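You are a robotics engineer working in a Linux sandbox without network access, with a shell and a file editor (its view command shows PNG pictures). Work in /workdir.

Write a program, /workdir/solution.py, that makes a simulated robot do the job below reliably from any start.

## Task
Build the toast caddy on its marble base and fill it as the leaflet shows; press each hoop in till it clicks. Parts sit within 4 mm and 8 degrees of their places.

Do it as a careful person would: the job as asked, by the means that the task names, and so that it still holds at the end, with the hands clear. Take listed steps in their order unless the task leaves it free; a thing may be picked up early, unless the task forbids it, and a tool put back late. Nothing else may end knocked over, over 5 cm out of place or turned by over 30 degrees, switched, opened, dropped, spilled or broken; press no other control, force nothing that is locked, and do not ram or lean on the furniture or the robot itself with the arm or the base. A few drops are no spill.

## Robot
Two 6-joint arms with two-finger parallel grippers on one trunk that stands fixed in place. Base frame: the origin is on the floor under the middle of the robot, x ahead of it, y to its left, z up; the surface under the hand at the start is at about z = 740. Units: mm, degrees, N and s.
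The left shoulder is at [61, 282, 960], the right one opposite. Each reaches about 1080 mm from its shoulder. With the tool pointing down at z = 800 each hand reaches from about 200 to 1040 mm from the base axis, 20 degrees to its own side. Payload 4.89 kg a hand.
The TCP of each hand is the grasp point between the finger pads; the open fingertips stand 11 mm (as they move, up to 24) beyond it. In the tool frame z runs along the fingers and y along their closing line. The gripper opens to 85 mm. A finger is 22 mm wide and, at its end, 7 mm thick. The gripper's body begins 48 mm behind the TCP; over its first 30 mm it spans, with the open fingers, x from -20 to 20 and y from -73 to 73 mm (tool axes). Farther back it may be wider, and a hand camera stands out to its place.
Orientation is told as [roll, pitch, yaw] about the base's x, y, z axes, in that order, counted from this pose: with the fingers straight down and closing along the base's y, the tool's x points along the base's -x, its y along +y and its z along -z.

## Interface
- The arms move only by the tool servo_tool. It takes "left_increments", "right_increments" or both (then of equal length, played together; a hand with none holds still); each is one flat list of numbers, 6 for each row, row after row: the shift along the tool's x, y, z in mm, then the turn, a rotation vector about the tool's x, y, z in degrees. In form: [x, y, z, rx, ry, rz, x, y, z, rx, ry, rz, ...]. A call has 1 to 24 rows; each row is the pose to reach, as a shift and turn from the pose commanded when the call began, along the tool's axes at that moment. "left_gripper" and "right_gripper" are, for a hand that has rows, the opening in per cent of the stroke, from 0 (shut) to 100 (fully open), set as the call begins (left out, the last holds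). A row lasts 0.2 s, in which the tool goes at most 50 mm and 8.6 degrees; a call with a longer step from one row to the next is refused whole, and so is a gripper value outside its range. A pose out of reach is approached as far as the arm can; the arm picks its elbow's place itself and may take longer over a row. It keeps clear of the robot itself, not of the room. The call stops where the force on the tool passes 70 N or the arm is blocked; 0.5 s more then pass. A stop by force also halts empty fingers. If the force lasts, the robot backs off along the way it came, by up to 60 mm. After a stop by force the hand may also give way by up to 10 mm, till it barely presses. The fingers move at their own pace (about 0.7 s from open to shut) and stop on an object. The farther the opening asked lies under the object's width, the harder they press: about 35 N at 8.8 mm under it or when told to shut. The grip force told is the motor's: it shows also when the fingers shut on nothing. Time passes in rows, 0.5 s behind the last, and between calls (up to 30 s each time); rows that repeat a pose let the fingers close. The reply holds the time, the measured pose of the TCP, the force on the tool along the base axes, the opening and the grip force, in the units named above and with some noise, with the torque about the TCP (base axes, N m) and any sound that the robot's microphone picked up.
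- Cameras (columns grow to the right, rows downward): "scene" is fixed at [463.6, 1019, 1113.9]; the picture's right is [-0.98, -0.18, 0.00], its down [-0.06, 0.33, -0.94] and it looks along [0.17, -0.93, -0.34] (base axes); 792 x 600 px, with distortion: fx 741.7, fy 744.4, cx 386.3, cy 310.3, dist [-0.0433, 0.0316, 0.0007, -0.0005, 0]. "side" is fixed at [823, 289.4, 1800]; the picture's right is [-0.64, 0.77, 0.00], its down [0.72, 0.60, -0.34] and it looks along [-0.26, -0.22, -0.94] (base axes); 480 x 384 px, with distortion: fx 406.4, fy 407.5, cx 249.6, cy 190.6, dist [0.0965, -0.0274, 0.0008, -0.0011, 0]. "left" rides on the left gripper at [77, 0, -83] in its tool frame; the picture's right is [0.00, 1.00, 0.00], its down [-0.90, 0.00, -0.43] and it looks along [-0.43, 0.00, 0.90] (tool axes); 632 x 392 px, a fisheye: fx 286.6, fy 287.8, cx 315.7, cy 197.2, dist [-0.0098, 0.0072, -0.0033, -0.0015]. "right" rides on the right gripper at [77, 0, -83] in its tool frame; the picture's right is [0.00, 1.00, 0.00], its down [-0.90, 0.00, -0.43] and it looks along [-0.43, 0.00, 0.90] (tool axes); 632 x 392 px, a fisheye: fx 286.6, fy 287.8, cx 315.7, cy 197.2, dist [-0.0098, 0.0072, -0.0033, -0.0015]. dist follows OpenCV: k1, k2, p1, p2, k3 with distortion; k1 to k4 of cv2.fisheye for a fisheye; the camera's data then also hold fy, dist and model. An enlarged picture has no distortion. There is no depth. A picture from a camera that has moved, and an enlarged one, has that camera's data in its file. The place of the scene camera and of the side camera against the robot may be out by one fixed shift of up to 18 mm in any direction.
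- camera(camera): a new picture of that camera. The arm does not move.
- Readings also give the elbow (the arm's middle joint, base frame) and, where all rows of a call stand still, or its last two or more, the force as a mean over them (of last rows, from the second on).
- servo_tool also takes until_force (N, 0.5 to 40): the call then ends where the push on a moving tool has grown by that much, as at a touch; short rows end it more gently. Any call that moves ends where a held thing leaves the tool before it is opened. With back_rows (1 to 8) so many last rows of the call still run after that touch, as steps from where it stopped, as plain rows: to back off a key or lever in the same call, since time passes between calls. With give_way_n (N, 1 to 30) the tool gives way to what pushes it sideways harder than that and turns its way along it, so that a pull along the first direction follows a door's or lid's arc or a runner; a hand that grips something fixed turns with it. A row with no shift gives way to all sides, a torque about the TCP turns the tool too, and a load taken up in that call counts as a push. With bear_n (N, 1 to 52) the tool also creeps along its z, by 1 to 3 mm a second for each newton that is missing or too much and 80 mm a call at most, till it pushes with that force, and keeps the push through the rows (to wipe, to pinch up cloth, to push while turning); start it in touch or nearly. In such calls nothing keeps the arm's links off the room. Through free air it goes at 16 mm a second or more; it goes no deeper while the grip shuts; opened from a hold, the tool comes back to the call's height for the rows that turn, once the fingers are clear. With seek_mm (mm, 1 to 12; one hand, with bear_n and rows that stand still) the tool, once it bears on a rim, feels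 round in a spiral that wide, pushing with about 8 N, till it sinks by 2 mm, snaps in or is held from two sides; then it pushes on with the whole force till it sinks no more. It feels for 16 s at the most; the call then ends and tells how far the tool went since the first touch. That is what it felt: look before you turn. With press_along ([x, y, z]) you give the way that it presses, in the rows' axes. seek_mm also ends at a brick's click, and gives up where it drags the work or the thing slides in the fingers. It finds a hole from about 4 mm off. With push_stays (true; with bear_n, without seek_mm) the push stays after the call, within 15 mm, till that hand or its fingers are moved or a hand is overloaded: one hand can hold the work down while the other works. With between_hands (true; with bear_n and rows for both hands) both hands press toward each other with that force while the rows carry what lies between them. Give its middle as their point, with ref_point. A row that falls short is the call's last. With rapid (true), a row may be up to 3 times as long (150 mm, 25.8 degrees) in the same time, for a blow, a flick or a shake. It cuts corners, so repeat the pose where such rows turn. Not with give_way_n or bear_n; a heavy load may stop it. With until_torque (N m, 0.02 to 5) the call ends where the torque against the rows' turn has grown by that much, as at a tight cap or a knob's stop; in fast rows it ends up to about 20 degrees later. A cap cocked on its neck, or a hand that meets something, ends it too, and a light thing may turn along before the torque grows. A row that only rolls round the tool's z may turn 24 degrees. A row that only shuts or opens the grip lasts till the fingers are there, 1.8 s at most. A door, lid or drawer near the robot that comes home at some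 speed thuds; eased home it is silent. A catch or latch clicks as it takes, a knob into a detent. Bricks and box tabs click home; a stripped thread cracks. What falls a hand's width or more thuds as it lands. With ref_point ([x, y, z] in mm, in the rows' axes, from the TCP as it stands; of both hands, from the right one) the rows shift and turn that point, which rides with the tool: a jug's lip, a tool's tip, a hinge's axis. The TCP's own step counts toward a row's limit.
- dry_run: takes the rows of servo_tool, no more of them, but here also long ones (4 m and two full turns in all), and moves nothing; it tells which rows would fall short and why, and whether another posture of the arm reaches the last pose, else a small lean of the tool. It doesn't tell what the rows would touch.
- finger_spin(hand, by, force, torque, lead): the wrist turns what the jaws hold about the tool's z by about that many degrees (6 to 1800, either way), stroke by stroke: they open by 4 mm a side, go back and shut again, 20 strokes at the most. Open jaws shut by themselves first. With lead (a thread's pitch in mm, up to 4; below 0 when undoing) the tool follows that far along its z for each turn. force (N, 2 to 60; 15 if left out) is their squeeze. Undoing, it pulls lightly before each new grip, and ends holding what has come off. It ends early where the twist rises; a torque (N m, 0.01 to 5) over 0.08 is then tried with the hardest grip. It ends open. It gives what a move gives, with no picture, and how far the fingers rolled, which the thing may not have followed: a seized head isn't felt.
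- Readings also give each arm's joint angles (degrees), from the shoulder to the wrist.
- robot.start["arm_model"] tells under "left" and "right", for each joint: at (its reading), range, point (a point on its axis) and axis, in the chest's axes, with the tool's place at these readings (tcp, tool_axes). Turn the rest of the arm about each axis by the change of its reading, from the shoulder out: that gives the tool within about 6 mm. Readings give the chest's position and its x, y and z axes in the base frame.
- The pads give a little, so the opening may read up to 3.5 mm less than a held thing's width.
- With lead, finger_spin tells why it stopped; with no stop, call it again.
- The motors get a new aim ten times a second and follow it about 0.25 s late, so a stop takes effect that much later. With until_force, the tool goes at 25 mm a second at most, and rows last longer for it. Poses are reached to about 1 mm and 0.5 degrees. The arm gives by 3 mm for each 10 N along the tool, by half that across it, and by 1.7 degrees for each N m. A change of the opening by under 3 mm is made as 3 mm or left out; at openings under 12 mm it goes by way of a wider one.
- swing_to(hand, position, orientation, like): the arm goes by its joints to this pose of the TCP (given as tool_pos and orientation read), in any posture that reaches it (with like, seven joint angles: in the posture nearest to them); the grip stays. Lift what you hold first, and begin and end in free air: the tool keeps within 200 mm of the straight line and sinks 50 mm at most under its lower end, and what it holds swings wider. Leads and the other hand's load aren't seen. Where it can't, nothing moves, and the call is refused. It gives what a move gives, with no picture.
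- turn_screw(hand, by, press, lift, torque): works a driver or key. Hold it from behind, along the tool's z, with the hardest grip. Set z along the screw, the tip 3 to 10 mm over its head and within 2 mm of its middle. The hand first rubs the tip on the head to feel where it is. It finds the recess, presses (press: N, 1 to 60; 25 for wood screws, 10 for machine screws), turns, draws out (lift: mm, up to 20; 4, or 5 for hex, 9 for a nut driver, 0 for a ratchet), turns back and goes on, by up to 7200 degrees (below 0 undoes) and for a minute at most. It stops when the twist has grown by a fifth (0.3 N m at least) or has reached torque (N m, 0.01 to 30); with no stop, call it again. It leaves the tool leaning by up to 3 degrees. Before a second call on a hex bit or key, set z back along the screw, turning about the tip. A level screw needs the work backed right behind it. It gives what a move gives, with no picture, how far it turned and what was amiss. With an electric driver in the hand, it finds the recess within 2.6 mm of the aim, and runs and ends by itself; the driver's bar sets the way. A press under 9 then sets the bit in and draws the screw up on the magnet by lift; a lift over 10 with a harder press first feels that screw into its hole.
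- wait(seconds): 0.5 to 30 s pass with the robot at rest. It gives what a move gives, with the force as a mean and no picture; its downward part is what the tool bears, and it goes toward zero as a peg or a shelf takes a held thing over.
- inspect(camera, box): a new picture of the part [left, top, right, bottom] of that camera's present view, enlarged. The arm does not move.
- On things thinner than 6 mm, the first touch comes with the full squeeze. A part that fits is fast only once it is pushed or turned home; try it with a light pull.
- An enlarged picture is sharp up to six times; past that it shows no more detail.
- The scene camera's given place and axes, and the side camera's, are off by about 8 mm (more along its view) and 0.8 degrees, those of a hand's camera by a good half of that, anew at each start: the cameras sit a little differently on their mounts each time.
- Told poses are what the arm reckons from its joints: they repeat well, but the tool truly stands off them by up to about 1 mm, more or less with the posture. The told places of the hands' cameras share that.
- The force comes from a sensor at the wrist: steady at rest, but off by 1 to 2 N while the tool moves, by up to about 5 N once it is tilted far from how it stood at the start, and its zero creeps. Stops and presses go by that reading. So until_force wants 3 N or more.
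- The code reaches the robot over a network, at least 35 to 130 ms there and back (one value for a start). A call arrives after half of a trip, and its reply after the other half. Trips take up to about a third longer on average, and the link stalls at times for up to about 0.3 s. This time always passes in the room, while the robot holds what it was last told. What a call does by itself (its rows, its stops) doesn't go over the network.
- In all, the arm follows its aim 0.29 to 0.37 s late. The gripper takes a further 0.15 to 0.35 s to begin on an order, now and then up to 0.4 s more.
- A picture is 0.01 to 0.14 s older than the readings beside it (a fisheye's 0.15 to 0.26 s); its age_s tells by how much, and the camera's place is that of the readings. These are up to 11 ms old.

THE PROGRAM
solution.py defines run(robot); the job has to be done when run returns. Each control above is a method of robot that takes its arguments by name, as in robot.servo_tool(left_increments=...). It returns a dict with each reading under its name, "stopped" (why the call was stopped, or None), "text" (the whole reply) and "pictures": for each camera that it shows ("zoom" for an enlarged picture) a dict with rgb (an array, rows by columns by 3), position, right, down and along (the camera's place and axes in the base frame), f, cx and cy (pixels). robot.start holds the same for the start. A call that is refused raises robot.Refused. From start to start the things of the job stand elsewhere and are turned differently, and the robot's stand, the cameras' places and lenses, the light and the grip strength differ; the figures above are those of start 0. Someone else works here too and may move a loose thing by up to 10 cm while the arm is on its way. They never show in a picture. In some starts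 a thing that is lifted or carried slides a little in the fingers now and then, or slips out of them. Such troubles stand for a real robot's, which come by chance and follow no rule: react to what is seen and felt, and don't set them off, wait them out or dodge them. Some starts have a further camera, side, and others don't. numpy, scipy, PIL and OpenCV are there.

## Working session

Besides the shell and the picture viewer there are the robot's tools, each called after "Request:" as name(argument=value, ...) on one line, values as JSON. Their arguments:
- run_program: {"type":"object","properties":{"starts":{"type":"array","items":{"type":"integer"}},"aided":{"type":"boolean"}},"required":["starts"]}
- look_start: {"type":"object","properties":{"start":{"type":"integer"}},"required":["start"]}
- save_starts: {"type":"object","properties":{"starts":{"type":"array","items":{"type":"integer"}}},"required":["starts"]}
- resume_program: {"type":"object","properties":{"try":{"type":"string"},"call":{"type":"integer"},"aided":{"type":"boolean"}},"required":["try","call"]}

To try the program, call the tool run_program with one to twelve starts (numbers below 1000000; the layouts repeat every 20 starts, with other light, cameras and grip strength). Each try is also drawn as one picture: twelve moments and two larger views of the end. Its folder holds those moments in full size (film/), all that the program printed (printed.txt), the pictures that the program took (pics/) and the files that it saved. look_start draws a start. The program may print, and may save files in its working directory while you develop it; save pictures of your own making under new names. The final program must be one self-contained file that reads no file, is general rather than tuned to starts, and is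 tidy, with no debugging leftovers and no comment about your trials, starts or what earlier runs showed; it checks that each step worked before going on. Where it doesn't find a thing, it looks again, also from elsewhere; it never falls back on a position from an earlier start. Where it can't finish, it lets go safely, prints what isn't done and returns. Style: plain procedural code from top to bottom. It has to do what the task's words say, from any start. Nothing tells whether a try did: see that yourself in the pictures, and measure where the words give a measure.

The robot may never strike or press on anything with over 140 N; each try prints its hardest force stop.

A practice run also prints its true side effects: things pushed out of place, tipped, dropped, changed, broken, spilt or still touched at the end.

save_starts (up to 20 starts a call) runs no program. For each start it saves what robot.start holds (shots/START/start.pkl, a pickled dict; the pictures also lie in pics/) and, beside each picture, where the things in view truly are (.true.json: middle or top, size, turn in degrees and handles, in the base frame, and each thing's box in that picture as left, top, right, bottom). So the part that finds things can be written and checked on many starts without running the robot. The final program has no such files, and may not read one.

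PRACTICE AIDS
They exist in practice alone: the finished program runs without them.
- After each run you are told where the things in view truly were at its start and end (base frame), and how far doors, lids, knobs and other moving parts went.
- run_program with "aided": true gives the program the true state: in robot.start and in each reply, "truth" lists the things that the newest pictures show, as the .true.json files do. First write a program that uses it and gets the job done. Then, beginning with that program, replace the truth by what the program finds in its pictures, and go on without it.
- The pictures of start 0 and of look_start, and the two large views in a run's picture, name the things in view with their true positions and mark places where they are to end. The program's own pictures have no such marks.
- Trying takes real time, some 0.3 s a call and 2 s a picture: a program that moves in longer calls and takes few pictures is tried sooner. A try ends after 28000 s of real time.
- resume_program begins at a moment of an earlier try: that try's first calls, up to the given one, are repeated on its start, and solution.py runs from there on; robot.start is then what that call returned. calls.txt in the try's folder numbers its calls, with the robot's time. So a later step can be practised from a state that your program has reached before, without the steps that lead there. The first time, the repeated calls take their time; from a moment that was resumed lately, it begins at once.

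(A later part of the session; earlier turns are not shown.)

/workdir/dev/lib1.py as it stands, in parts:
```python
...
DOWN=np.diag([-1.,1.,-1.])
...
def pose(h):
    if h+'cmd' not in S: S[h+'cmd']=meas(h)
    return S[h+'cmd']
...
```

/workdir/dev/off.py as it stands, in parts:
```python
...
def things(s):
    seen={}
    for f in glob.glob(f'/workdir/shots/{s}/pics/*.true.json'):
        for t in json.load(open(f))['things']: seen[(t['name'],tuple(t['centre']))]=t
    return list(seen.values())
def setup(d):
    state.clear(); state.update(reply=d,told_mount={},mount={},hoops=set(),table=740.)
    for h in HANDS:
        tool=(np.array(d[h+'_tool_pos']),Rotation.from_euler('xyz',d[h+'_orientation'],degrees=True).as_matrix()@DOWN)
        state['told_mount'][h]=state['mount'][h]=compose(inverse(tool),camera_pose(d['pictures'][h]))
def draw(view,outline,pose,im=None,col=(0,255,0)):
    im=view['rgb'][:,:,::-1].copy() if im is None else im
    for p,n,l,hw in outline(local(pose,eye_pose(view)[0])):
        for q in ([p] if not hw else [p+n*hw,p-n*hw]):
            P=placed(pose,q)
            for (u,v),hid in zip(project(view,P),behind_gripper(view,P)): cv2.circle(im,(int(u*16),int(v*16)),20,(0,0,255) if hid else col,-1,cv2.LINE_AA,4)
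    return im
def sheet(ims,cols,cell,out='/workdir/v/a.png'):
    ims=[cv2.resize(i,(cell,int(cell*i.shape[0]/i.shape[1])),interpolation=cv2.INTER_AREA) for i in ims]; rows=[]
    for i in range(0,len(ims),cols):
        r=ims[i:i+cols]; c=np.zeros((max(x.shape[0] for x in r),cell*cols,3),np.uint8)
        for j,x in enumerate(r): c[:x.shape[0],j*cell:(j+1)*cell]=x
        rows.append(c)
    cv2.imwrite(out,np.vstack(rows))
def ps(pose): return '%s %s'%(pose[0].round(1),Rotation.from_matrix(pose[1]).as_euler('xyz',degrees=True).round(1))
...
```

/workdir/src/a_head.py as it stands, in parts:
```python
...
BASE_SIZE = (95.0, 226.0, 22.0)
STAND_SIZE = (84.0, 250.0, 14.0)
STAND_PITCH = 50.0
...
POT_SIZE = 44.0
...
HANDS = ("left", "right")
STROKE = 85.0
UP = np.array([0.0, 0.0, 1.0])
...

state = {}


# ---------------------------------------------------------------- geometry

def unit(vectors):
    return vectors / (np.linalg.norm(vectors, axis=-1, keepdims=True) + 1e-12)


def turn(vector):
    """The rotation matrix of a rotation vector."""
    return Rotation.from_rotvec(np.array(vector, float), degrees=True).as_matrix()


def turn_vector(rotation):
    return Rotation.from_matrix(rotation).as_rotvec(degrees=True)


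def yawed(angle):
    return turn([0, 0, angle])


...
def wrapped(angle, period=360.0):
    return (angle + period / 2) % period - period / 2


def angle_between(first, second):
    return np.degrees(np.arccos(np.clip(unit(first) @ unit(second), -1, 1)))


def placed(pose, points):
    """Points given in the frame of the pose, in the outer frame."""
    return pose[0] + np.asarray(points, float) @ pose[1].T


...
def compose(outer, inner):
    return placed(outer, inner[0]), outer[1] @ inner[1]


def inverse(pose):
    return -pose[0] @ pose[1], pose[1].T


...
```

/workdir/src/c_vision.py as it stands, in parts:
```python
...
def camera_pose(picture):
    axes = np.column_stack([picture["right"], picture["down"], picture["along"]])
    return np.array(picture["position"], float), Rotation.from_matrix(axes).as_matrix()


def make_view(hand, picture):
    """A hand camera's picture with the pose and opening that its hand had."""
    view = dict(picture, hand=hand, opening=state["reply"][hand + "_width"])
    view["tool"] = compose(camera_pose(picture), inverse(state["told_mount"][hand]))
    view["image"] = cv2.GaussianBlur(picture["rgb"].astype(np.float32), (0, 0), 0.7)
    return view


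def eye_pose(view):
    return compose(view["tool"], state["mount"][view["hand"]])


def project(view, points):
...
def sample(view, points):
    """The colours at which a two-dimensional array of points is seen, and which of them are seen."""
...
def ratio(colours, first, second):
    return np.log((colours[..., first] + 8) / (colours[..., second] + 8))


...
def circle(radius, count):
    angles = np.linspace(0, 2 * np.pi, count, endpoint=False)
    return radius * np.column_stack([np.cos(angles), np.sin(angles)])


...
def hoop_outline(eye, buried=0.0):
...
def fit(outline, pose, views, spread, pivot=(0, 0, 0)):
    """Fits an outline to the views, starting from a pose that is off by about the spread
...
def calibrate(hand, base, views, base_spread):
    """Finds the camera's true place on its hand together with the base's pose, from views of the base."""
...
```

```bash
cd /workdir && cat > dev/t2.py <<'EOF'
exec(open('/workdir/dev/off.py').read())
d=pickle.load(open('shots/3/start.pkl','rb')); setup(d); T=things(3)
log=pickle.load(open('runs/003_start3/log.pkl','rb'))
V=[make_view(c,z) for c,p,o,z in log]
for v,(c,p,o,z) in zip(V,log): print(c,p,o,ps(v['tool']),v['f'],v['rgb'].shape)
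base=(np.array([568,26,762.])+[5,-4,0],yawed(2))
t=time.time()
for v in V[2:8]:
    p,s=fit(base_outline,base,[v],(5,5,4,.7,.7,1.5)); print(ps(p),round(s,2),round(time.time()-t,2))
b,s=calibrate('left',base,V[2:8],(10,10,.3,.1,.1,4)); print('cal',ps(b),s,time.time()-t)
print(ps(compose(inverse(state['told_mount']['left']),state['mount']['left'])))
sheet([draw(v,base_outline,b) for v in V[2:8]],3,560)
for idx in ([0,1,2],[1,2,3],[0,2,3],[0,4,5],[1,4,5],[2,3,5],[0,1,2,3],[0,2,3,4]):
    state['mount']['left']=state['told_mount']['left']
    b,s=calibrate('left',base,[V[2+i] for i in idx],(10,10,.3,.1,.1,4)); print(idx,ps(b),round(s,2),ps(compose(inverse(state['told_mount']['left']),state['mount']['left'])))
EOF
python3 dev/t2.py
```

```text
left [680.8, -110.9, 939.1] [-0.1, -29.9, 0.1] [ 680.4 -111.   939.5] [-179.9   29.9 -180. ] 1075.0 (632, 632, 3)
left [680.8, -110.9, 939.1] [-0.1, -29.9, 0.1] [ 680.4 -111.1  939.6] [-179.9   29.9 -179.9] 913.4 (632, 632, 3)
left [600.0, 25.6, 914.1] [0.1, 24.8, -0.1] [600.1  25.5 914. ] [180.  -24.8 179.8] 689.6 (632, 632, 3)
left [532.2, 26.3, 914.1] [0.0, 0.0, 0.0] [532.5  26.3 914. ] [180.   -0.  179.9] 638.5 (632, 632, 3)
left [546.1, -1.5, 913.4] [0.2, 0.0, 50.2] [546.1  -0.5 913.5] [ 179.7   -0.1 -129.9] 657.7 (632, 632, 3)
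left [544.8, 53.3, 913.2] [-0.1, -0.2, -50.0] [544.2  52.9 913.4] [-179.8    0.2  130. ] 658.7 (632, 632, 3)
left [568.0, 18.3, 917.8] [0.0, 10.0, 89.9] [567.8  19.4 917.4] [179.9 -10.  -90.1] 705.1 (632, 632, 3)
left [483.1, 25.3, 892.6] [0.1, -20.0, 0.1] [483.   25.3 892.9] [ 179.9   20.  -179.9] 605.5 (632, 632, 3)
left [507.6, 245.3, 907.3] [0.0, 0.0, -0.1] [507.8 245.2 907.5] [180.    0.  179.9] 971.3 (632, 632, 3)
left [508.3, 185.4, 892.9] [-0.2, -20.0, 69.9] [507.9 186.6 893.4] [-179.9   19.9 -110.1] 1510.7 (632, 632, 3)
right [539.4, -354.5, 939.5] [0.0, 0.1, 0.0] [ 539.3 -354.7  939.9] [180.   -0.1 179.9] 951.8 (632, 632, 3)
right [575.2, -465.8, 923.7] [-0.3, -25.0, 90.2] [ 575.  -465.3  923.7] [-180.    24.9  -89.9] 1044.1 (632, 632, 3)
[569.3  28.2 757.1] [-0.2  0.1 -0.6] 1.0 0.06
[571.1  28.5 757.9] [-0.2 -0.1 -0.6] 1.0 0.11
[567.7  30.5 757.9] [-0.2 -0.1 -0.7] 1.0 0.14
[571.7  25.1 758.3] [-0.2 -0.  -0.6] 1.0 0.17
[565.2  28.7 757.4] [-0.  -0.1 -0.6] 1.0 0.21
[571.9  28.8 759.5] [-0.1 -0.  -0.6] 1.0 0.24
cal [567.6  26.  761.9] [-0.   0.  -0.6] 0.9992327691669955 0.47455406188964844
[-2.7 -1.2 -4.8] [ 0.  0. -0.]
[0, 1, 2] [567.3  25.7 761.9] [-0.   0.  -0.5] 1.0 [-2.5 -1.6 -5.1] [ 0. -0. -0.]
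[1, 2, 3] [567.5  26.  762. ] [-0.   0.  -0.6] 1.0 [-2.6 -1.1 -4.9] [ 0.1 -0.   0.1]
[0, 2, 3] [567.6  25.9 761.9] [-0.   0.  -0.5] 1.0 [-2.5 -1.4 -4.7] [ 0. -0. -0.]
[0, 4, 5] [567.7  25.9 761.9] [-0.   0.  -0.5] 1.0 [-2.2 -1.3 -4.8] [ 0.  -0.  -0.1]
[1, 4, 5] [567.7  26.1 762. ] [-0.  -0.  -0.6] 1.0 [-2.3 -1.1 -4.9] [ 0. -0.  0.]
[2, 3, 5] [567.5  26.  762. ] [-0.   0.  -0.7] 1.0 [-2.4 -1.1 -4.8] [ 0.1 -0.   0.1]
[0, 1, 2, 3] [567.6  25.9 761.9] [-0.   0.  -0.6] 1.0 [-2.7 -1.3 -4.8] [ 0.  0. -0.]
[0, 2, 3, 4] [567.6  25.9 761.9] [-0.   0.  -0.6] 1.0 [-2.5 -1.4 -4.8] [ 0.  0. -0.]
```

View /workdir/v/a.png

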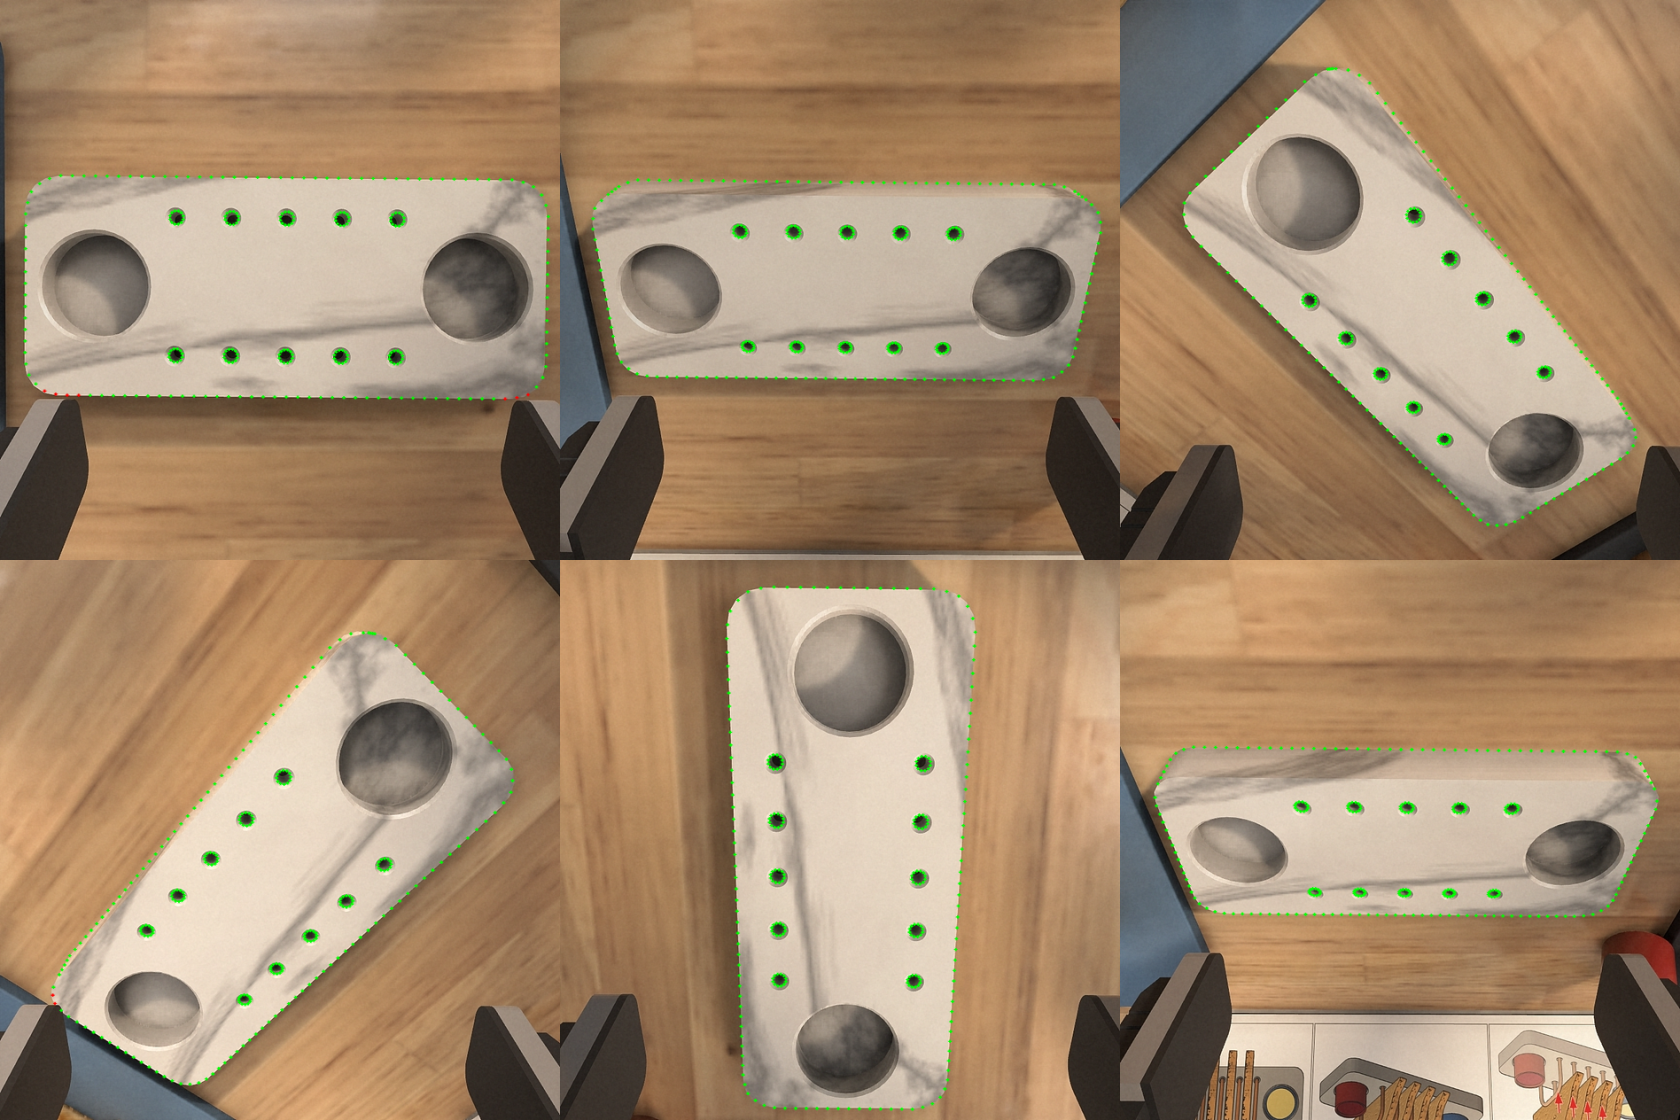

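```bash
cd /workdir && cat runs/003_start3/calls.txt | cut -c1-200 | head -24; cat runs/003_start3/pics/019_zoom.json; echo; cat runs/003_start3/pics/000_left.json; cat shots/3/pics/000_left.json; cat runs/004_start3/pics/000_left.json
```

```text
1 2.2 s servo_tool
2 5.1 s servo_tool
3 5.2 s camera
4 5.3 s inspect
5 5.3 s inspect
6 8.1 s servo_tool
7 8.2 s inspect
8 10.1 s servo_tool
9 10.2 s inspect
10 12.8 s servo_tool
11 12.8 s inspect
12 16.8 s servo_tool
13 16.8 s inspect
14 21.8 s servo_tool
15 21.9 s inspect
16 25.6 s servo_tool
17 25.7 s inspect
18 25.8 s camera
19 27.3 s servo_tool
20 29.3 s servo_tool
21 29.3 s camera
22 29.4 s inspect
23 32.6 s servo_tool
24 32.6 s inspect
{"position": [567.5, -42.8, 1012.3], "right": [-1.0, 0.0005, 0.0015], "down": [0.0009, 0.9639, 0.266], "along": [-0.0013, 0.2661, -0.9639], "f": 705.1, "cx": 319.1, "cy": 355.3, "age_s": 0.21}
{"position": [555.2, 224.3, 1069.1], "right": [-0.0019, 1.0, -0.0012], "down": [0.9033, 0.0023, 0.4291], "along": [0.4291, -0.0003, -0.9033], "f": 286.6, "cx": 315.7, "cy": 197.2, "fy": 287.8, "dist": [-0.0098, 0.0072, -0.0033, -0.0015], "model": "fisheye", "age_s": 0.206}{"position": [555.2, 224.3, 1069.1], "right": [-0.0019, 1.0, -0.0012], "down": [0.9033, 0.0023, 0.4291], "along": [0.4291, -0.0003, -0.9033], "f": 286.6, "cx": 315.7, "cy": 197.2, "fy": 287.8, "dist": [-0.0098, 0.0072, -0.0033, -0.0015], "model": "fisheye", "age_s": 0.206}{"position": [555.2, 224.3, 1069.1], "right": [-0.0019, 1.0, -0.0012], "down": [0.9033, 0.0023, 0.4291], "along": [0.4291, -0.0003, -0.9033], "f": 286.6, "cx": 315.7, "cy": 197.2, "fy": 287.8, "dist": [-0.0098, 0.0072, -0.0033, -0.0015], "model": "fisheye", "age_s": 0.206}
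```

```bash
cd /workdir && cat > dev/t3.py <<'EOF'
exec(open('/workdir/dev/off.py').read())
for s in list(range(0,10))+[20,21,23]:
    d=pickle.load(open(f'shots/{s}/start.pkl','rb')); setup(d)
    print(s,[ps(state['told_mount'][h]) for h in HANDS])
for r in('003','004'):
  log=pickle.load(open(f'runs/{r}_start3/log.pkl','rb'))
  for c,p,o,z in log:
    tool=(np.array(p),Rotation.from_euler('xyz',o,degrees=True).as_matrix()@DOWN)
    m=compose(inverse(tool),camera_pose(z)); print(c,o,ps(m),(camera_pose(z)[0]-placed(tool,[77,0,-83])).round(1))
EOF
python3 dev/t3.py
```

```text
0 ['[ 76.4   0.4 -82.8] [-25.6  -0.   90. ]', '[ 76.5   0.4 -82.7] [-25.6  -0.   90. ]']
1 ['[ 76.6   1.3 -82.9] [-25.5   0.   89.9]', '[ 77.    0.7 -82.6] [-25.5  -0.   89.9]']
2 ['[ 78.   -0.3 -82.7] [-25.5   0.   90.1]', '[ 77.4  -0.4 -82.6] [-25.5   0.   90. ]']
3 ['[ 77.7   0.4 -82.7] [-25.4  -0.1  89.9]', '[ 77.2   0.2 -82.5] [-25.5  -0.1  89.9]']
4 ['[ 76.9   0.6 -82.7] [-25.5   0.   90. ]', '[ 77.3   0.2 -82.7] [-25.6   0.1  90.1]']
5 ['[ 77.3  -1.  -82.9] [-25.5   0.1  90.1]', '[ 77.3  -0.5 -82.8] [-25.5   0.   90.1]']
6 ['[ 77.4   0.6 -82.9] [-25.5   0.   90. ]', '[ 77.    0.2 -82.7] [-25.5   0.   90. ]']
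7 ['[ 77.1   1.2 -82.8] [-25.4  -0.   89.9]', '[ 77.2   0.7 -82.5] [-25.5  -0.   89.9]']
8 ['[ 78.    0.1 -82.7] [-25.4   0.   90. ]', '[ 77.6   0.1 -82.7] [-25.5   0.   90. ]']
9 ['[ 76.3  -0.9 -82.8] [-25.4  -0.   90. ]', '[ 76.6  -0.3 -82.3] [-25.5   0.   90.1]']
20 ['[ 77.6   0.1 -82.9] [-25.4   0.   90. ]', '[ 77.3   0.  -82.7] [-25.4   0.   90. ]']
21 ['[ 76.6  -1.  -82.9] [-25.5  -0.   89.9]', '[ 76.5  -0.3 -82.7] [-25.5  -0.1  89.9]']
23 ['[ 76.   -0.9 -82.7] [-25.5  -0.   90. ]', '[ 76.3  -0.6 -82.7] [-25.5   0.   90. ]']
left [-0.1, -29.9, 0.1] [ 77.8   0.4 -83.3] [-25.4  -0.1  89.9] [-0.9  0.4 -0.2]
left [-0.1, -29.9, 0.1] [ 77.8   0.3 -83.4] [-25.4  -0.1  89.9] [-0.9  0.3 -0.1]
left [0.1, 24.8, -0.1] [ 77.6   0.5 -82.6] [-25.4  -0.1  90. ] [-0.7  0.5 -0.1]
left [0.0, 0.0, 0.0] [ 77.4   0.5 -82.6] [-25.4  -0.1  90. ] [-0.4  0.5 -0.4]
left [0.2, 0.0, 50.2] [ 76.8   1.  -82.9] [-25.3   0.1  89.9] [-0.6  0.7 -0.1]
left [-0.1, -0.2, -50.0] [ 77.8  -0.2 -82.9] [-25.4  -0.1  89.9] [-0.6  0.5 -0.1]
left [0.0, 10.0, 89.9] [ 76.6   0.4 -82.5] [-25.4   0.1  89.9] [-0.4  0.3 -0.6]
left [0.1, -20.0, 0.1] [ 77.7   0.4 -83.1] [-25.4  -0.   89.9] [-0.7  0.4 -0.2]
left [0.0, 0.0, -0.1] [ 77.5   0.3 -82.9] [-25.4  -0.   89.9] [-0.5  0.3 -0.1]
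left [-0.2, -20.0, 69.9] [ 76.5   1.  -82.9] [-25.4   0.1  89.9] [-0.8  0.8  0. ]
right [0.0, 0.1, 0.0] [ 77.3   0.  -82.9] [-25.4  -0.1  89.9] [-0.3  0.  -0.1]
right [-0.3, -25.0, 90.2] [ 76.7   0.2 -82.3] [-25.4   0.1  90. ] [-0.2  0.6 -0.5]
right [0.1, -64.4, 89.8] [ 76.8   0.4 -82.8] [-25.4   0.1  90. ] [-0.4  0.2  0.1]
right [0.1, -64.4, 89.8] [ 76.8   0.4 -82.8] [-25.4   0.1  90. ] [-0.4  0.2  0.1]
right [0.1, -64.4, 89.8] [ 76.8   0.3 -82.8] [-25.4   0.1  90. ] [-0.3  0.2  0.1]
right [0.1, -64.4, 89.8] [ 76.8   0.4 -82.7] [-25.4   0.1  90. ] [-0.4  0.3  0.1]
left [-0.1, 0.0, -0.1] [ 77.3   0.2 -82.9] [-25.4  -0.1  89.9] [-0.3  0.2 -0.1]
left [0.2, -0.3, -0.1] [ 77.8   0.6 -82.9] [-25.4  -0.1  89.9] [-0.8  0.6 -0.1]
right [0.1, -34.9, 90.3] [ 77.1   0.6 -82.8] [-25.4   0.1  90. ] [-0.6  0.  -0.2]
right [0.1, -34.9, 90.3] [ 77.1   0.5 -82.9] [-25.4   0.1  90. ] [-0.5 -0.1 -0.1]
right [0.1, -34.9, 90.3] [ 77.1   0.5 -82.9] [-25.4   0.1  90. ] [-0.5 -0.1 -0.1]
left [-0.1, -0.1, 0.0] [ 77.6   0.7 -82.6] [-25.4  -0.1  89.9] [-0.6  0.7 -0.4]
left [-0.1, -0.1, 0.0] [ 77.6   0.5 -82.9] [-25.4  -0.   89.9] [-0.6  0.5 -0.1]
right [0.1, -34.9, 90.3] [ 77.2   0.6 -82.9] [-25.4   0.1  90. ] [-0.6 -0.1 -0.2]
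right [0.1, -34.9, 90.3] [ 77.1   0.5 -82.9] [-25.4   0.1  90. ] [-0.5 -0.1 -0.1]
right [0.1, -34.9, 90.3] [ 77.2   0.6 -82.9] [-25.4   0.1  90. ] [-0.6 -0.1 -0.2]
```

```bash
cd /workdir && python3 - <<'EOF'
import re
s=open('src/c_vision.py').read()
old=s[s.index('def make_view'):s.index('def eye_pose')]
new='''def make_view(hand, picture):
    """A hand camera's picture with the pose and opening that its hand had."""
    image = cv2.GaussianBlur(picture["rgb"].astype(np.float32), (0, 0), 0.7)
    return dict(picture, image=image, hand=hand, tool=tool_pose(hand), opening=opening_of(hand))


'''
s=s.replace(old,new)
open('src/c_vision.py','w').write(s)
s=open('dev/off.py').read()
old=s[s.index('def setup'):s.index('def draw')]
new='''def setup(d):
    state.clear(); state.update(reply=dict(d),mount={},hoops=set(),table=740.)
    for h in HANDS: state['mount'][h]=compose(inverse(tool_pose(h)),camera_pose(d['pictures'][h]))
    state['told_mount']=dict(state['mount'])
def oldview(c,p,o,z,w=85):
    state['reply'].update({c+'_tool_pos':p,c+'_orientation':o,c+'_width':w}); return make_view(c,z)
'''
s=s.replace(old,new)
open('dev/off.py','w').write(s)
EOF
cat > src/b_motion.py <<'EOF'


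# ---------------------------------------------------------------- readings

def tool_pose(hand):
    angles = state["reply"][hand + "_orientation"]
    return (np.array(state["reply"][hand + "_tool_pos"], float),
            Rotation.from_euler("xyz", angles, degrees=True).as_matrix() @ DOWN)


def opening_of(hand):
    return state["reply"][hand + "_width"]
EOF
cat > dev/t2.py <<'EOF'
exec(open('/workdir/dev/off.py').read())
d=pickle.load(open('shots/3/start.pkl','rb')); setup(d); T=things(3)
V=[oldview(*x) for x in pickle.load(open('runs/003_start3/log.pkl','rb'))]
base=(np.array([568,26,762.])+[5,-4,0],yawed(2))
b,s=calibrate('left',base,V[2:8],(10,10,.3,.1,.1,4)); print('cal',ps(b),s)
print(ps(compose(inverse(state['told_mount']['left']),state['mount']['left'])))
for v in V[2:8]:
    p,s=fit(base_outline,b,[v],(1,1,0,0,0,.5)); print(ps(p),round(s,2))
ims=[]
for v in V[8:10]:
    p,s=fit(stand_outline,(np.array([530,345,764.]),yawed(0)),[v],(3,3,0,0,0,2)); print('stand',ps(p),round(s,2))
    im=draw(v,stand_outline,p)
    for k in range(3):
        o=lambda e:hoop_outline(e,14)
        p,s=fit(o,(np.array([532,243+50*k,750.]),yawed(1)),[v],(3,3,.5,3,1,2)); print('hoop',ps(p),round(s,2))
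        im=draw(v,o,p,im)
    ims.append(im)
for v in V[10:12]:
    p,s=fit(toast_outline,(np.array([575,-354,750.]),yawed(0)),[v],(5,5,3,3,1,3)); print('toast',ps(p),round(s,2))
    ims.append(draw(v,toast_outline,p))
sheet(ims,2,700)
EOF
python3 dev/t2.py
```

```text
cal [568.6  25.8 762. ] [-0.  -0.  -0.6] 0.9998502444159304
[-2.9 -0.4 -4.6] [0. 0. 0.]
[568.4  25.6 762. ] [-0.  -0.  -0.5] 1.0
[568.5  25.8 762. ] [-0.  -0.  -0.5] 1.0
[568.8  25.7 762. ] [-0.  -0.  -0.6] 1.0
[568.7  25.8 762. ] [-0.  -0.  -0.6] 1.0
[568.4  25.8 762. ] [-0.  -0.  -0.6] 1.0
[568.5  25.9 762. ] [-0.  -0.  -0.5] 1.0
stand [527.5 340.  764. ] [-0.  0. -0.] 0.65
hoop [531.7 245.8 750. ] [ 0.4 -0.   0.2] 0.97
hoop [529.6 293.8 749.9] [-1.3 -0.   0.5] 0.99
hoop [532. 343. 750.] [0. 0. 1.] 0.0
stand [533.8 340.3 764. ] [0. 0. 0.] 0.69
hoop [530.3 244.2 749.7] [-1.2  0.1  0.7] 0.98
hoop [530.3 293.9 750. ] [-0.8  0.1  1. ] 0.8
hoop [532. 343. 750.] [0. 0. 1.] 0.0
toast [ 569.3 -349.8  748.2] [ 0.1 -0.4  0.1] 0.97
toast [ 570.1 -359.5  752.7] [-0.7  0.7  0.5] 0.63
```

View /workdir/v/a.png

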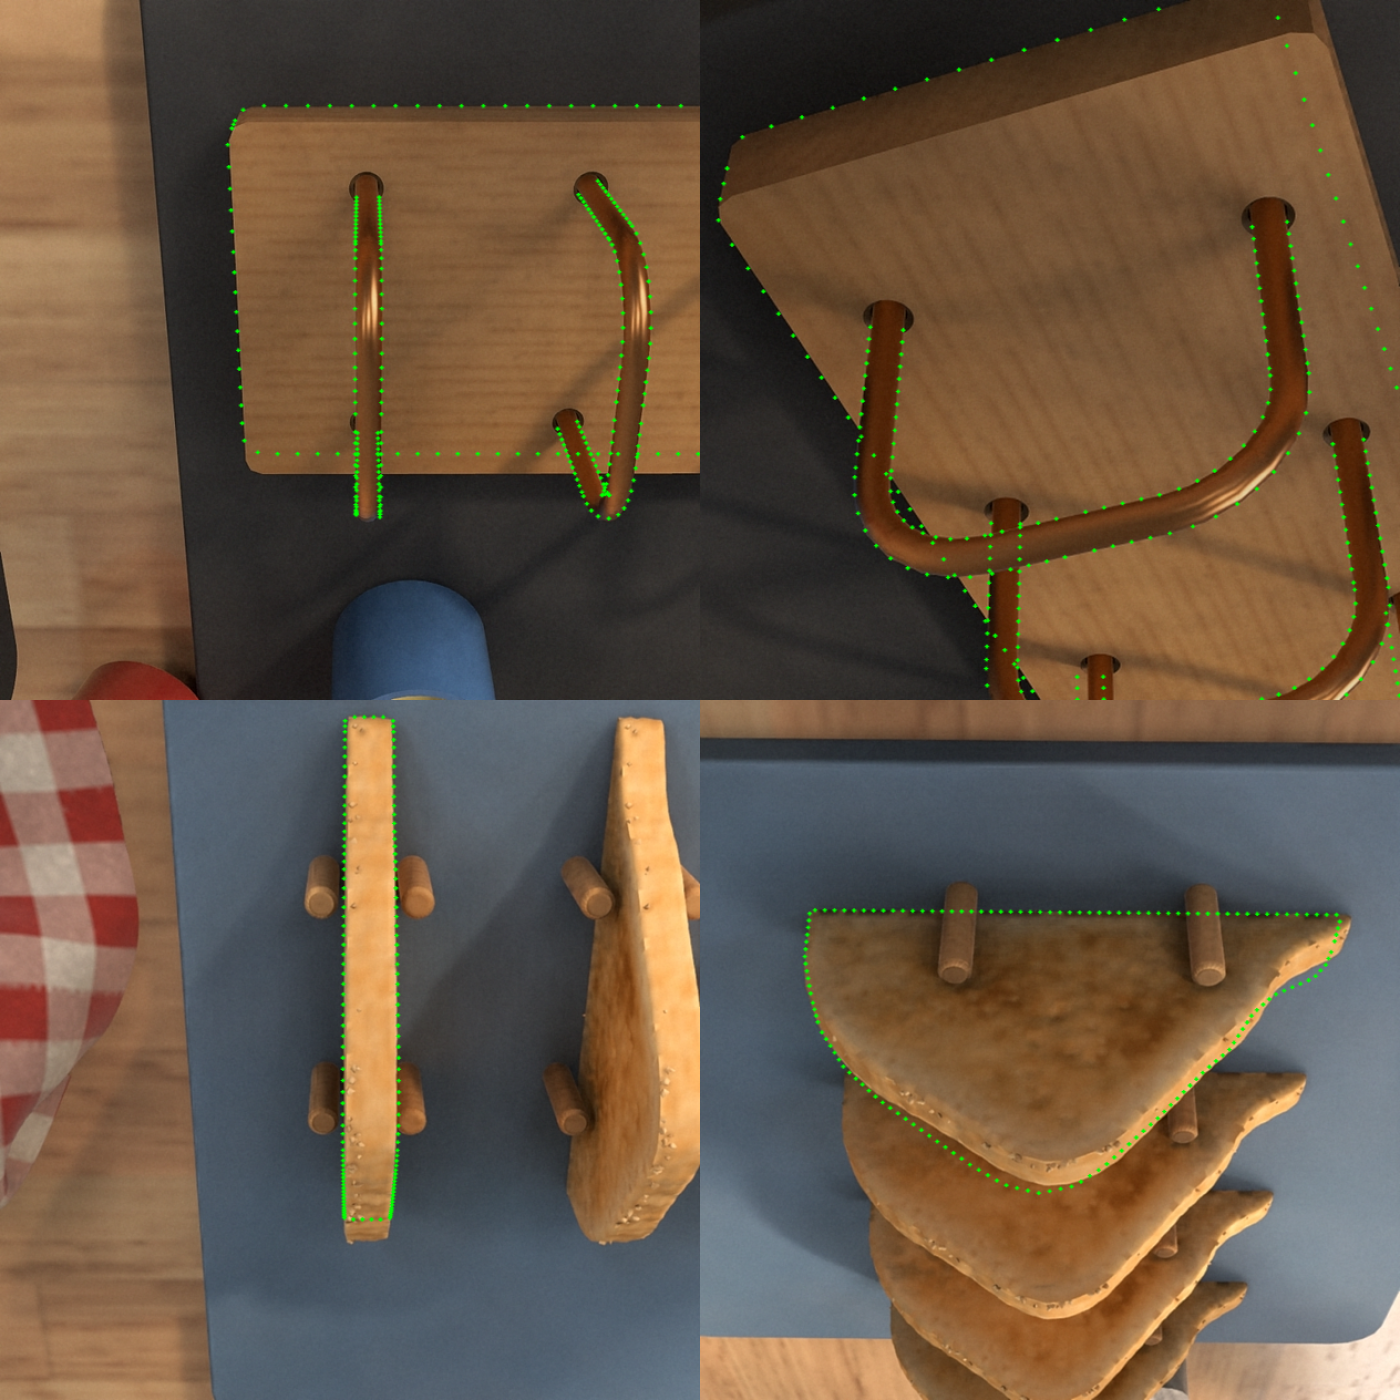

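```bash
cd /workdir && sed -i 's/STAND_SIZE = (84.0, 250.0, 14.0)/STAND_SIZE = (90.0, 260.0, 14.0)/' src/a_head.py && cat > src/b_motion.py <<'EOF'


# ---------------------------------------------------------------- moving the arms

def command(control, **arguments):
    state["reply"] = getattr(state["robot"], control)(**arguments)
    return state["reply"]


def tool_pose(hand):
    angles = state["reply"][hand + "_orientation"]
    return (np.array(state["reply"][hand + "_tool_pos"], float),
            Rotation.from_euler("xyz", angles, degrees=True).as_matrix() @ DOWN)


def opening_of(hand):
    return state["reply"][hand + "_width"]


def grip_force(hand):
    return state["reply"][hand + "_gripper_force"]


def other(hand):
    return "right" if hand == "left" else "left"


def side_of(hand):
    return 1 if hand == "left" else -1


def servo(hand, rows, opening=None, **options):
    """Runs the rows. Returns whether they ended early at a touch."""
    options[hand + "_increments"] = [float(value) for value in np.ravel(rows)]
    if opening is not None:
        options[hand + "_gripper"] = float(np.clip(100 * opening / STROKE, 0, 100))
    reply = command("servo_tool", **options)
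    stopped = reply["stopped"] or ""
    state["clicked"] |= any(word in str(reply.get("heard")) for word in ("snap", "click"))
    if "left the tool" in stopped and hand in state["held"]:
        part, _ = state["held"].pop(hand)
        raise Setback(f"the {part['kind']} slipped out of the fingers")
    if stopped and "until_force" not in options:
        raise Setback(stopped)
    return bool(stopped)


def set_opening(hand, opening):
    servo(hand, [np.zeros(6)], opening)


def yaw_and_tilt(rotation):
    """A tool's orientation as a yaw, and the tilt away from pointing straight down that precedes it."""
    x, y, z, w = Rotation.from_matrix(rotation @ DOWN).as_quat()
    yaw = wrapped(np.degrees(2 * np.arctan2(z, w)))
    return yaw, turn_vector(yawed(-yaw) @ rotation @ DOWN)


def move(hand, goal, opening=None, step=40.0, **options):
    """Goes straight to the goal, easing in and out. The wrist never turns through the back, where its stop is.
    Returns whether the move ended early at a touch."""
    start = tool_pose(hand)
    (first_yaw, first_tilt), (last_yaw, last_tilt) = yaw_and_tilt(start[1]), yaw_and_tilt(goal[1])
    angle = np.hypot(last_yaw - first_yaw, np.linalg.norm(last_tilt - first_tilt))
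    count = int(np.ceil(max(np.linalg.norm(goal[0] - start[0]) / step, angle / 7.0, 1e-6)))
    shares = np.cumsum(np.convolve(np.ones(count) / count, [0.5, 0.5]))
    path = [(start[0] + share * (goal[0] - start[0]),
             yawed(first_yaw + share * (last_yaw - first_yaw))
             @ turn(first_tilt + share * (last_tilt - first_tilt)) @ DOWN) for share in [*shares, 1.0]]
    for leg in np.array_split(np.arange(len(path)), int(np.ceil(len(path) / 22))):
        origin = inverse(tool_pose(hand))
        rows = [np.append(shift, turn_vector(rotation)) for shift, rotation in (compose(origin, path[i]) for i in leg)]
        if servo(hand, rows, opening, **options):
            return True
        opening = None
    return False


def miss(hand, goal):
    """How far the tool is from the goal, with a degree counted as a millimetre."""
    shift, rotation = compose(inverse(tool_pose(hand)), goal)
    return np.linalg.norm(np.append(shift, turn_vector(rotation)))


def settle(hand, goal, tolerance=0.5):
    for _ in range(3):
        if miss(hand, goal) > tolerance:
            move(hand, goal, step=15.0)
    if miss(hand, goal) > 3:
        raise Setback("the arm does not reach its goal")


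def feel(hand, goal, force=5.0):
    """Goes slowly to the goal. Returns whether it touched something on the way."""
    return move(hand, goal, step=5.0, until_force=force)


def at_height(pose, z):
    return np.append(pose[0][:2], z), pose[1]


def rise(hand, z):
    if tool_pose(hand)[0][2] < z - 3:
        move(hand, at_height(tool_pose(hand), z), step=25.0)


def clear_height(hand):
    """The TCP's height at which the hand and its load pass over all that stands on the table."""
    load = state["held"][hand][0]["height"] if hand in state["held"] else 0
    return state["table"] + 132 + load


def travel(hand, goal, opening=None):
    """Goes to the goal, or over it where it lies low, without sweeping through things on the table."""
    rise(hand, clear_height(hand))
    move(hand, at_height(goal, max(goal[0][2], clear_height(hand))), opening)


def park(hand):
    goal = np.array([480.0, 500.0 * side_of(hand), state["table"] + 300]), DOWN
    if miss(hand, goal) > 10:
        travel(hand, goal)
EOF
python3 - <<'EOF'
s=open('/workdir/src/a_head.py').read()
s=s.replace('''state = {}
''','''state = {}


class Setback(Exception):
    """A step did not go as planned; it is tried again after a fresh look."""
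''')
open('/workdir/src/a_head.py','w').write(s)
EOF
cat >> src/c_vision.py <<'EOF'


def sight_lines(view, pixels):
    """The directions in which the pixels look."""
    flat = (np.asarray(pixels, float) - [view["cx"], view["cy"]]) / [view["f"], view.get("fy", view["f"])]
    if view.get("model") == "fisheye":
        radius = np.linalg.norm(flat, axis=-1, keepdims=True) + 1e-9
        angle = radius / np.polyval([*view["dist"][::-1], 1], radius ** 2)
        flat = flat * np.tan(np.minimum(angle, 1.4)) / radius
    return unit(np.column_stack([flat, np.ones(len(flat))])) @ eye_pose(view)[1].T


def pot_blobs(view, likeness):
    """Patches of the pot's colour as (merit, place on the table, convex outline in pixels), the best first."""
    strength = likeness(view["image"])
    eye = eye_pose(view)[0]
    blobs = []
    for level in (0.5, 0.8):
        mask = (strength > level).astype(np.uint8)
        for contour in cv2.findContours(mask, cv2.RETR_EXTERNAL, cv2.CHAIN_APPROX_SIMPLE)[0]:
            hull = cv2.convexHull(contour)[:, 0].astype(np.float32)
            if cv2.contourArea(hull) < 60:
                continue
            lines = sight_lines(view, hull)
            middle = unit(lines.max(0) + lines.min(0))
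            distance = (state["table"] + 27 - eye[2]) / min(middle[2], -0.05)
            place = eye + distance * middle
            across = distance * (lines / (lines @ middle)[:, None]) @ frame_along(middle)[:, :2]
            short, long = sorted(cv2.minAreaRect(across.astype(np.float32))[1])
            inside = cv2.fillConvexPoly(np.zeros_like(mask), hull.astype(np.int32), 1) > 0
            shape = np.exp(-4 * (np.log(short / 46 + 1e-6) ** 2 + np.log(long / 58 + 1e-6) ** 2))
            if shape > 0.1 and on_table(place):
                blobs.append((shape * strength[inside].mean(), place, hull))
    return sorted(blobs, key=lambda blob: -blob[0])


def solve_pot(views, likeness, near):
    """The pose of the pot-sized cylinder whose silhouettes best match the coloured patches in the views.
    Each side of a silhouette gives a plane that touches the cylinder; for a given axis they fix its middle."""
    normals, levels = [], []
    for view in views:
        blobs = [blob for blob in pot_blobs(view, likeness) if np.linalg.norm(blob[1] - near) < 45]
        if not blobs:
            return None
        lines = sight_lines(view, blobs[0][2])
        frame = frame_along(unit(lines.mean(0)))
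        flat = lines @ frame
        directions = circle(1, 48)
        extents = (flat[:, :2] / flat[:, 2:] @ directions.T).max(0)
        normals.append(unit(np.column_stack([directions, -extents])) @ frame.T)
        levels.append(normals[-1] @ eye_pose(view)[0])
    normals, levels = np.vstack(normals), np.concatenate(levels)
    axes = unit(np.random.default_rng(0).normal(size=(4000, 3)))
    cosines = abs(axes @ normals.T)
    targets = levels - POT_SIZE / 2 * (cosines + np.sqrt(1 - cosines ** 2))
    weights = np.ones_like(targets)
    for _ in range(4):
        matrices = np.einsum("kn,ni,nj->kij", weights, normals, normals)
        middles = np.linalg.solve(matrices, ((weights * targets) @ normals)[..., None])[..., 0]
        weights = 1 / (1 + (middles @ normals.T - targets) ** 2)
    best = np.argmax(weights.sum(1))
    return middles[best], frame_along(axes[best] * np.sign(axes[best][2]))
EOF
cat >> src/a_head.py <<'EOF'


def frame_along(axis):
    """The least turn that takes z to the axis."""
    pivot = np.cross(UP, axis) + [1e-9, 0, 0]
    return turn(unit(pivot) * angle_between(UP, axis))


def on_table(point):
    return 330 < point[0] < 950 and abs(point[1]) < 720
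EOF
cat > dev/t4.py <<'EOF'
exec(open('/workdir/dev/off.py').read())
for s in range(0,40):
    d=pickle.load(open(f'shots/{s}/start.pkl','rb')); setup(d); T=things(s); g=lambda n:[t for t in T if n in t['name']][0]
    V=[make_view(h,d['pictures'][h]) for h in HANDS]; t=time.time(); o=''
    for n,l in(('butter',blue_likeness),('jam',red_likeness)):
        B=sorted(sum([pot_blobs(v,l) for v in V],[]),key=lambda b:-b[0]); c=np.array(g(n)['centre'])
        ok=[b for b in B if np.linalg.norm(b[1]-c)<35]; bad=[b for b in B if np.linalg.norm(b[1]-c)>=35]
        o+=' | %s %s bad %s'%(n,[(round(float(b[0]),2),int(np.linalg.norm(b[1]-c))) for b in ok[:1]],[(round(float(b[0]),2),b[1][:2].astype(int).tolist()) for b in bad[:1]])
    print(s,o)
EOF
python3 dev/t4.py
```

```text
0  | butter [] bad [(0.47, [792, -268])] | jam [(0.67, 5)] bad []
1  | butter [(0.37, 8)] bad [] | jam [(0.74, 5)] bad []
2  | butter [(0.54, 15)] bad [] | jam [(0.55, 11)] bad []
3  | butter [] bad [] | jam [(0.97, 2)] bad []
4  | butter [] bad [(0.48, [773, -312])] | jam [(0.77, 6)] bad []
5  | butter [(0.11, 11)] bad [(0.43, [728, -357])] | jam [(0.92, 6)] bad []
6  | butter [(0.1, 12)] bad [(0.22, [509, -192])] | jam [(0.98, 5)] bad []
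7  | butter [] bad [] | jam [(0.98, 9)] bad []
8  | butter [] bad [(0.15, [689, -270])] | jam [(0.88, 7)] bad []
9  | butter [] bad [] | jam [(0.97, 5)] bad []
10  | butter [(0.26, 20)] bad [(0.45, [815, -272])] | jam [(0.94, 8)] bad []
11  | butter [(0.31, 13)] bad [(0.41, [754, 412])] | jam [(0.9, 13)] bad []
12  | butter [] bad [] | jam [(0.97, 6)] bad []
13  | butter [(0.21, 8)] bad [] | jam [(0.94, 8)] bad []
14  | butter [(0.16, 22)] bad [] | jam [(0.91, 13)] bad []
15  | butter [] bad [] | jam [(0.91, 1)] bad []
16  | butter [(0.26, 7)] bad [(0.33, [728, 472])] | jam [(0.94, 4)] bad []
17  | butter [(0.48, 6)] bad [(0.28, [510, -374])] | jam [(0.98, 8)] bad []
18  | butter [] bad [(0.17, [524, -196])] | jam [(0.95, 3)] bad []
19  | butter [(0.23, 14)] bad [] | jam [(0.93, 7)] bad []
20  | butter [] bad [] | jam [(0.71, 6)] bad []
21  | butter [(0.21, 11)] bad [] | jam [(0.84, 5)] bad []
22  | butter [(0.2, 12)] bad [(0.45, [681, -275])] | jam [(0.6, 13)] bad []
23  | butter [(0.48, 13)] bad [] | jam [(0.95, 2)] bad []
24  | butter [(0.07, 2)] bad [] | jam [(0.73, 6)] bad []
25  | butter [(0.07, 10)] bad [] | jam [(0.92, 15)] bad []
26  | butter [(0.25, 8)] bad [] | jam [(0.96, 20)] bad []
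27  | butter [] bad [(0.17, [801, -379])] | jam [(0.94, 15)] bad []
28  | butter [] bad [] | jam [(0.97, 9)] bad []
29  | butter [] bad [] | jam [(0.94, 9)] bad []
30  | butter [(0.33, 11)] bad [(0.21, [828, -83])] | jam [(0.95, 8)] bad []
31  | butter [(0.35, 12)] bad [] | jam [(0.92, 12)] bad []
32  | butter [] bad [(0.46, [684, -269])] | jam [(0.97, 10)] bad []
33  | butter [(0.37, 7)] bad [] | jam [(0.91, 5)] bad []
34  | butter [(0.32, 11)] bad [(0.47, [616, -174])] | jam [(0.98, 7)] bad []
35  | butter [] bad [] | jam [(0.97, 5)] bad []
36  | butter [(0.51, 7)] bad [] | jam [(0.59, 9)] bad []
37  | butter [(0.31, 7)] bad [(0.38, [703, -359])] | jam [(0.96, 8)] bad []
38  | butter [] bad [(0.08, [765, -335])] | jam [(0.92, 3)] bad []
39  | butter [(0.15, 17)] bad [] | jam [(0.94, 7)] bad []
```

```bash
cd /workdir && cat > dev/t5.py <<'EOF'
exec(open('/workdir/dev/off.py').read())
ims=[]
for s in range(0,40):
    d=pickle.load(open(f'shots/{s}/start.pkl','rb')); setup(d); T=things(s); g=lambda n:[t for t in T if n in t['name']][0]
    V=[make_view(h,d['pictures'][h]) for h in HANDS]
    t=g('butter'); c=np.array(t['centre']); v=min(V,key=lambda v:np.linalg.norm(eye_pose(v)[0]-c))
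    u=project(v,c); im=cv2.getRectSubPix(v['rgb'],(80,80),tuple(u))[:,:,::-1]
    im=cv2.resize(im,(170,170),interpolation=cv2.INTER_CUBIC); cv2.putText(im,str(s),(2,14),0,.5,(0,255,0),1); ims.append(im)
    if t['tilt']<5:
        col,seen=sample(v,(c+np.pad(circle(10,12),((0,0),(0,1)))+[0,0,20])[None]); col=np.median(col[0],0)
        aw=unit((eye_pose(v)[0]-c)*[1,1,0]); w,_=sample(v,(c+aw*22)[None,None]); w=w[0,0]
        print(s,'butter',col.round(),'%.2f %.2f'%(ratio(col,0,1),ratio(col,2,1)),'wall',w.round(),'%.2f %.2f'%(ratio(w,0,1),ratio(w,2,1)))
sheet(ims,10,170)
EOF
python3 dev/t5.py
```

```text
0 butter [202. 184. 119.] 0.09 -0.41 wall [45. 61. 89.] -0.27 0.34
1 butter [42. 39. 36.] 0.06 -0.08 wall [31. 50. 75.] -0.41 0.35
2 butter [163. 159. 109.] 0.03 -0.35 wall [33. 58. 93.] -0.46 0.43
3 butter [232. 202. 121.] 0.13 -0.49 wall [45. 61. 83.] -0.27 0.27
6 butter [196. 177. 116.] 0.10 -0.40 wall [33. 51. 80.] -0.36 0.39
7 butter [153. 142.  93.] 0.07 -0.39 wall [38. 42. 54.] -0.09 0.21
8 butter [81. 69. 64.] 0.14 -0.07 wall [58. 50. 48.] 0.12 -0.05
10 butter [128. 116.  72.] 0.09 -0.43 wall [31. 49. 71.] -0.38 0.32
11 butter [165. 147.  93.] 0.11 -0.43 wall [30. 47. 68.] -0.36 0.33
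12 butter [205. 180. 117.] 0.12 -0.41 wall [110.  89.  85.] 0.20 -0.04
13 butter [220. 185. 109.] 0.17 -0.50 wall [27. 39. 54.] -0.30 0.27
14 butter [211. 178. 105.] 0.17 -0.50 wall [ 51.  72. 101.] -0.31 0.31
15 butter [185. 164.  99.] 0.11 -0.48 wall [ 76. 101. 130.] -0.25 0.24
16 butter [203. 178. 105.] 0.12 -0.50 wall [30. 47. 66.] -0.37 0.30
18 butter [242. 228. 145.] 0.06 -0.43 wall [102. 129. 158.] -0.22 0.20
19 butter [194. 174. 113.] 0.11 -0.41 wall [42. 65. 97.] -0.37 0.37
20 butter [171. 158. 102.] 0.08 -0.41 wall [38. 53. 72.] -0.30 0.26
21 butter [211. 182. 110.] 0.14 -0.48 wall [47. 65. 91.] -0.29 0.30
22 butter [190. 161.  99.] 0.16 -0.46 wall [28. 43. 61.] -0.33 0.31
23 butter [156. 139.  85.] 0.11 -0.46 wall [30. 45. 64.] -0.33 0.31
26 butter [176. 158. 101.] 0.10 -0.42 wall [29. 44. 65.] -0.34 0.34
27 butter [230. 210. 132.] 0.09 -0.44 wall [53. 62. 75.] -0.14 0.18
28 butter [149. 133.  80.] 0.11 -0.47 wall [37. 48. 66.] -0.22 0.27
30 butter [24. 23. 22.] 0.03 -0.05 wall [32. 30. 28.] 0.04 -0.06
31 butter [218. 195. 120.] 0.11 -0.46 wall [ 48.  73. 105.] -0.37 0.33
32 butter [132. 111.  93.] 0.16 -0.17 wall [122. 117. 112.] 0.04 -0.04
33 butter [174. 157.  97.] 0.10 -0.45 wall [35. 55. 80.] -0.40 0.33
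34 butter [172. 156. 107.] 0.09 -0.36 wall [38. 60. 98.] -0.40 0.44
35 butter [243. 207. 123.] 0.15 -0.49 wall [ 77.  88. 108.] -0.13 0.19
36 butter [153. 141.  92.] 0.08 -0.40 wall [26. 43. 67.] -0.41 0.38
38 butter [188. 173. 115.] 0.08 -0.38 wall [ 57.  71. 103.] -0.20 0.34
39 butter [41. 38. 35.] 0.08 -0.05 wall [36. 54. 76.] -0.33 0.31
```

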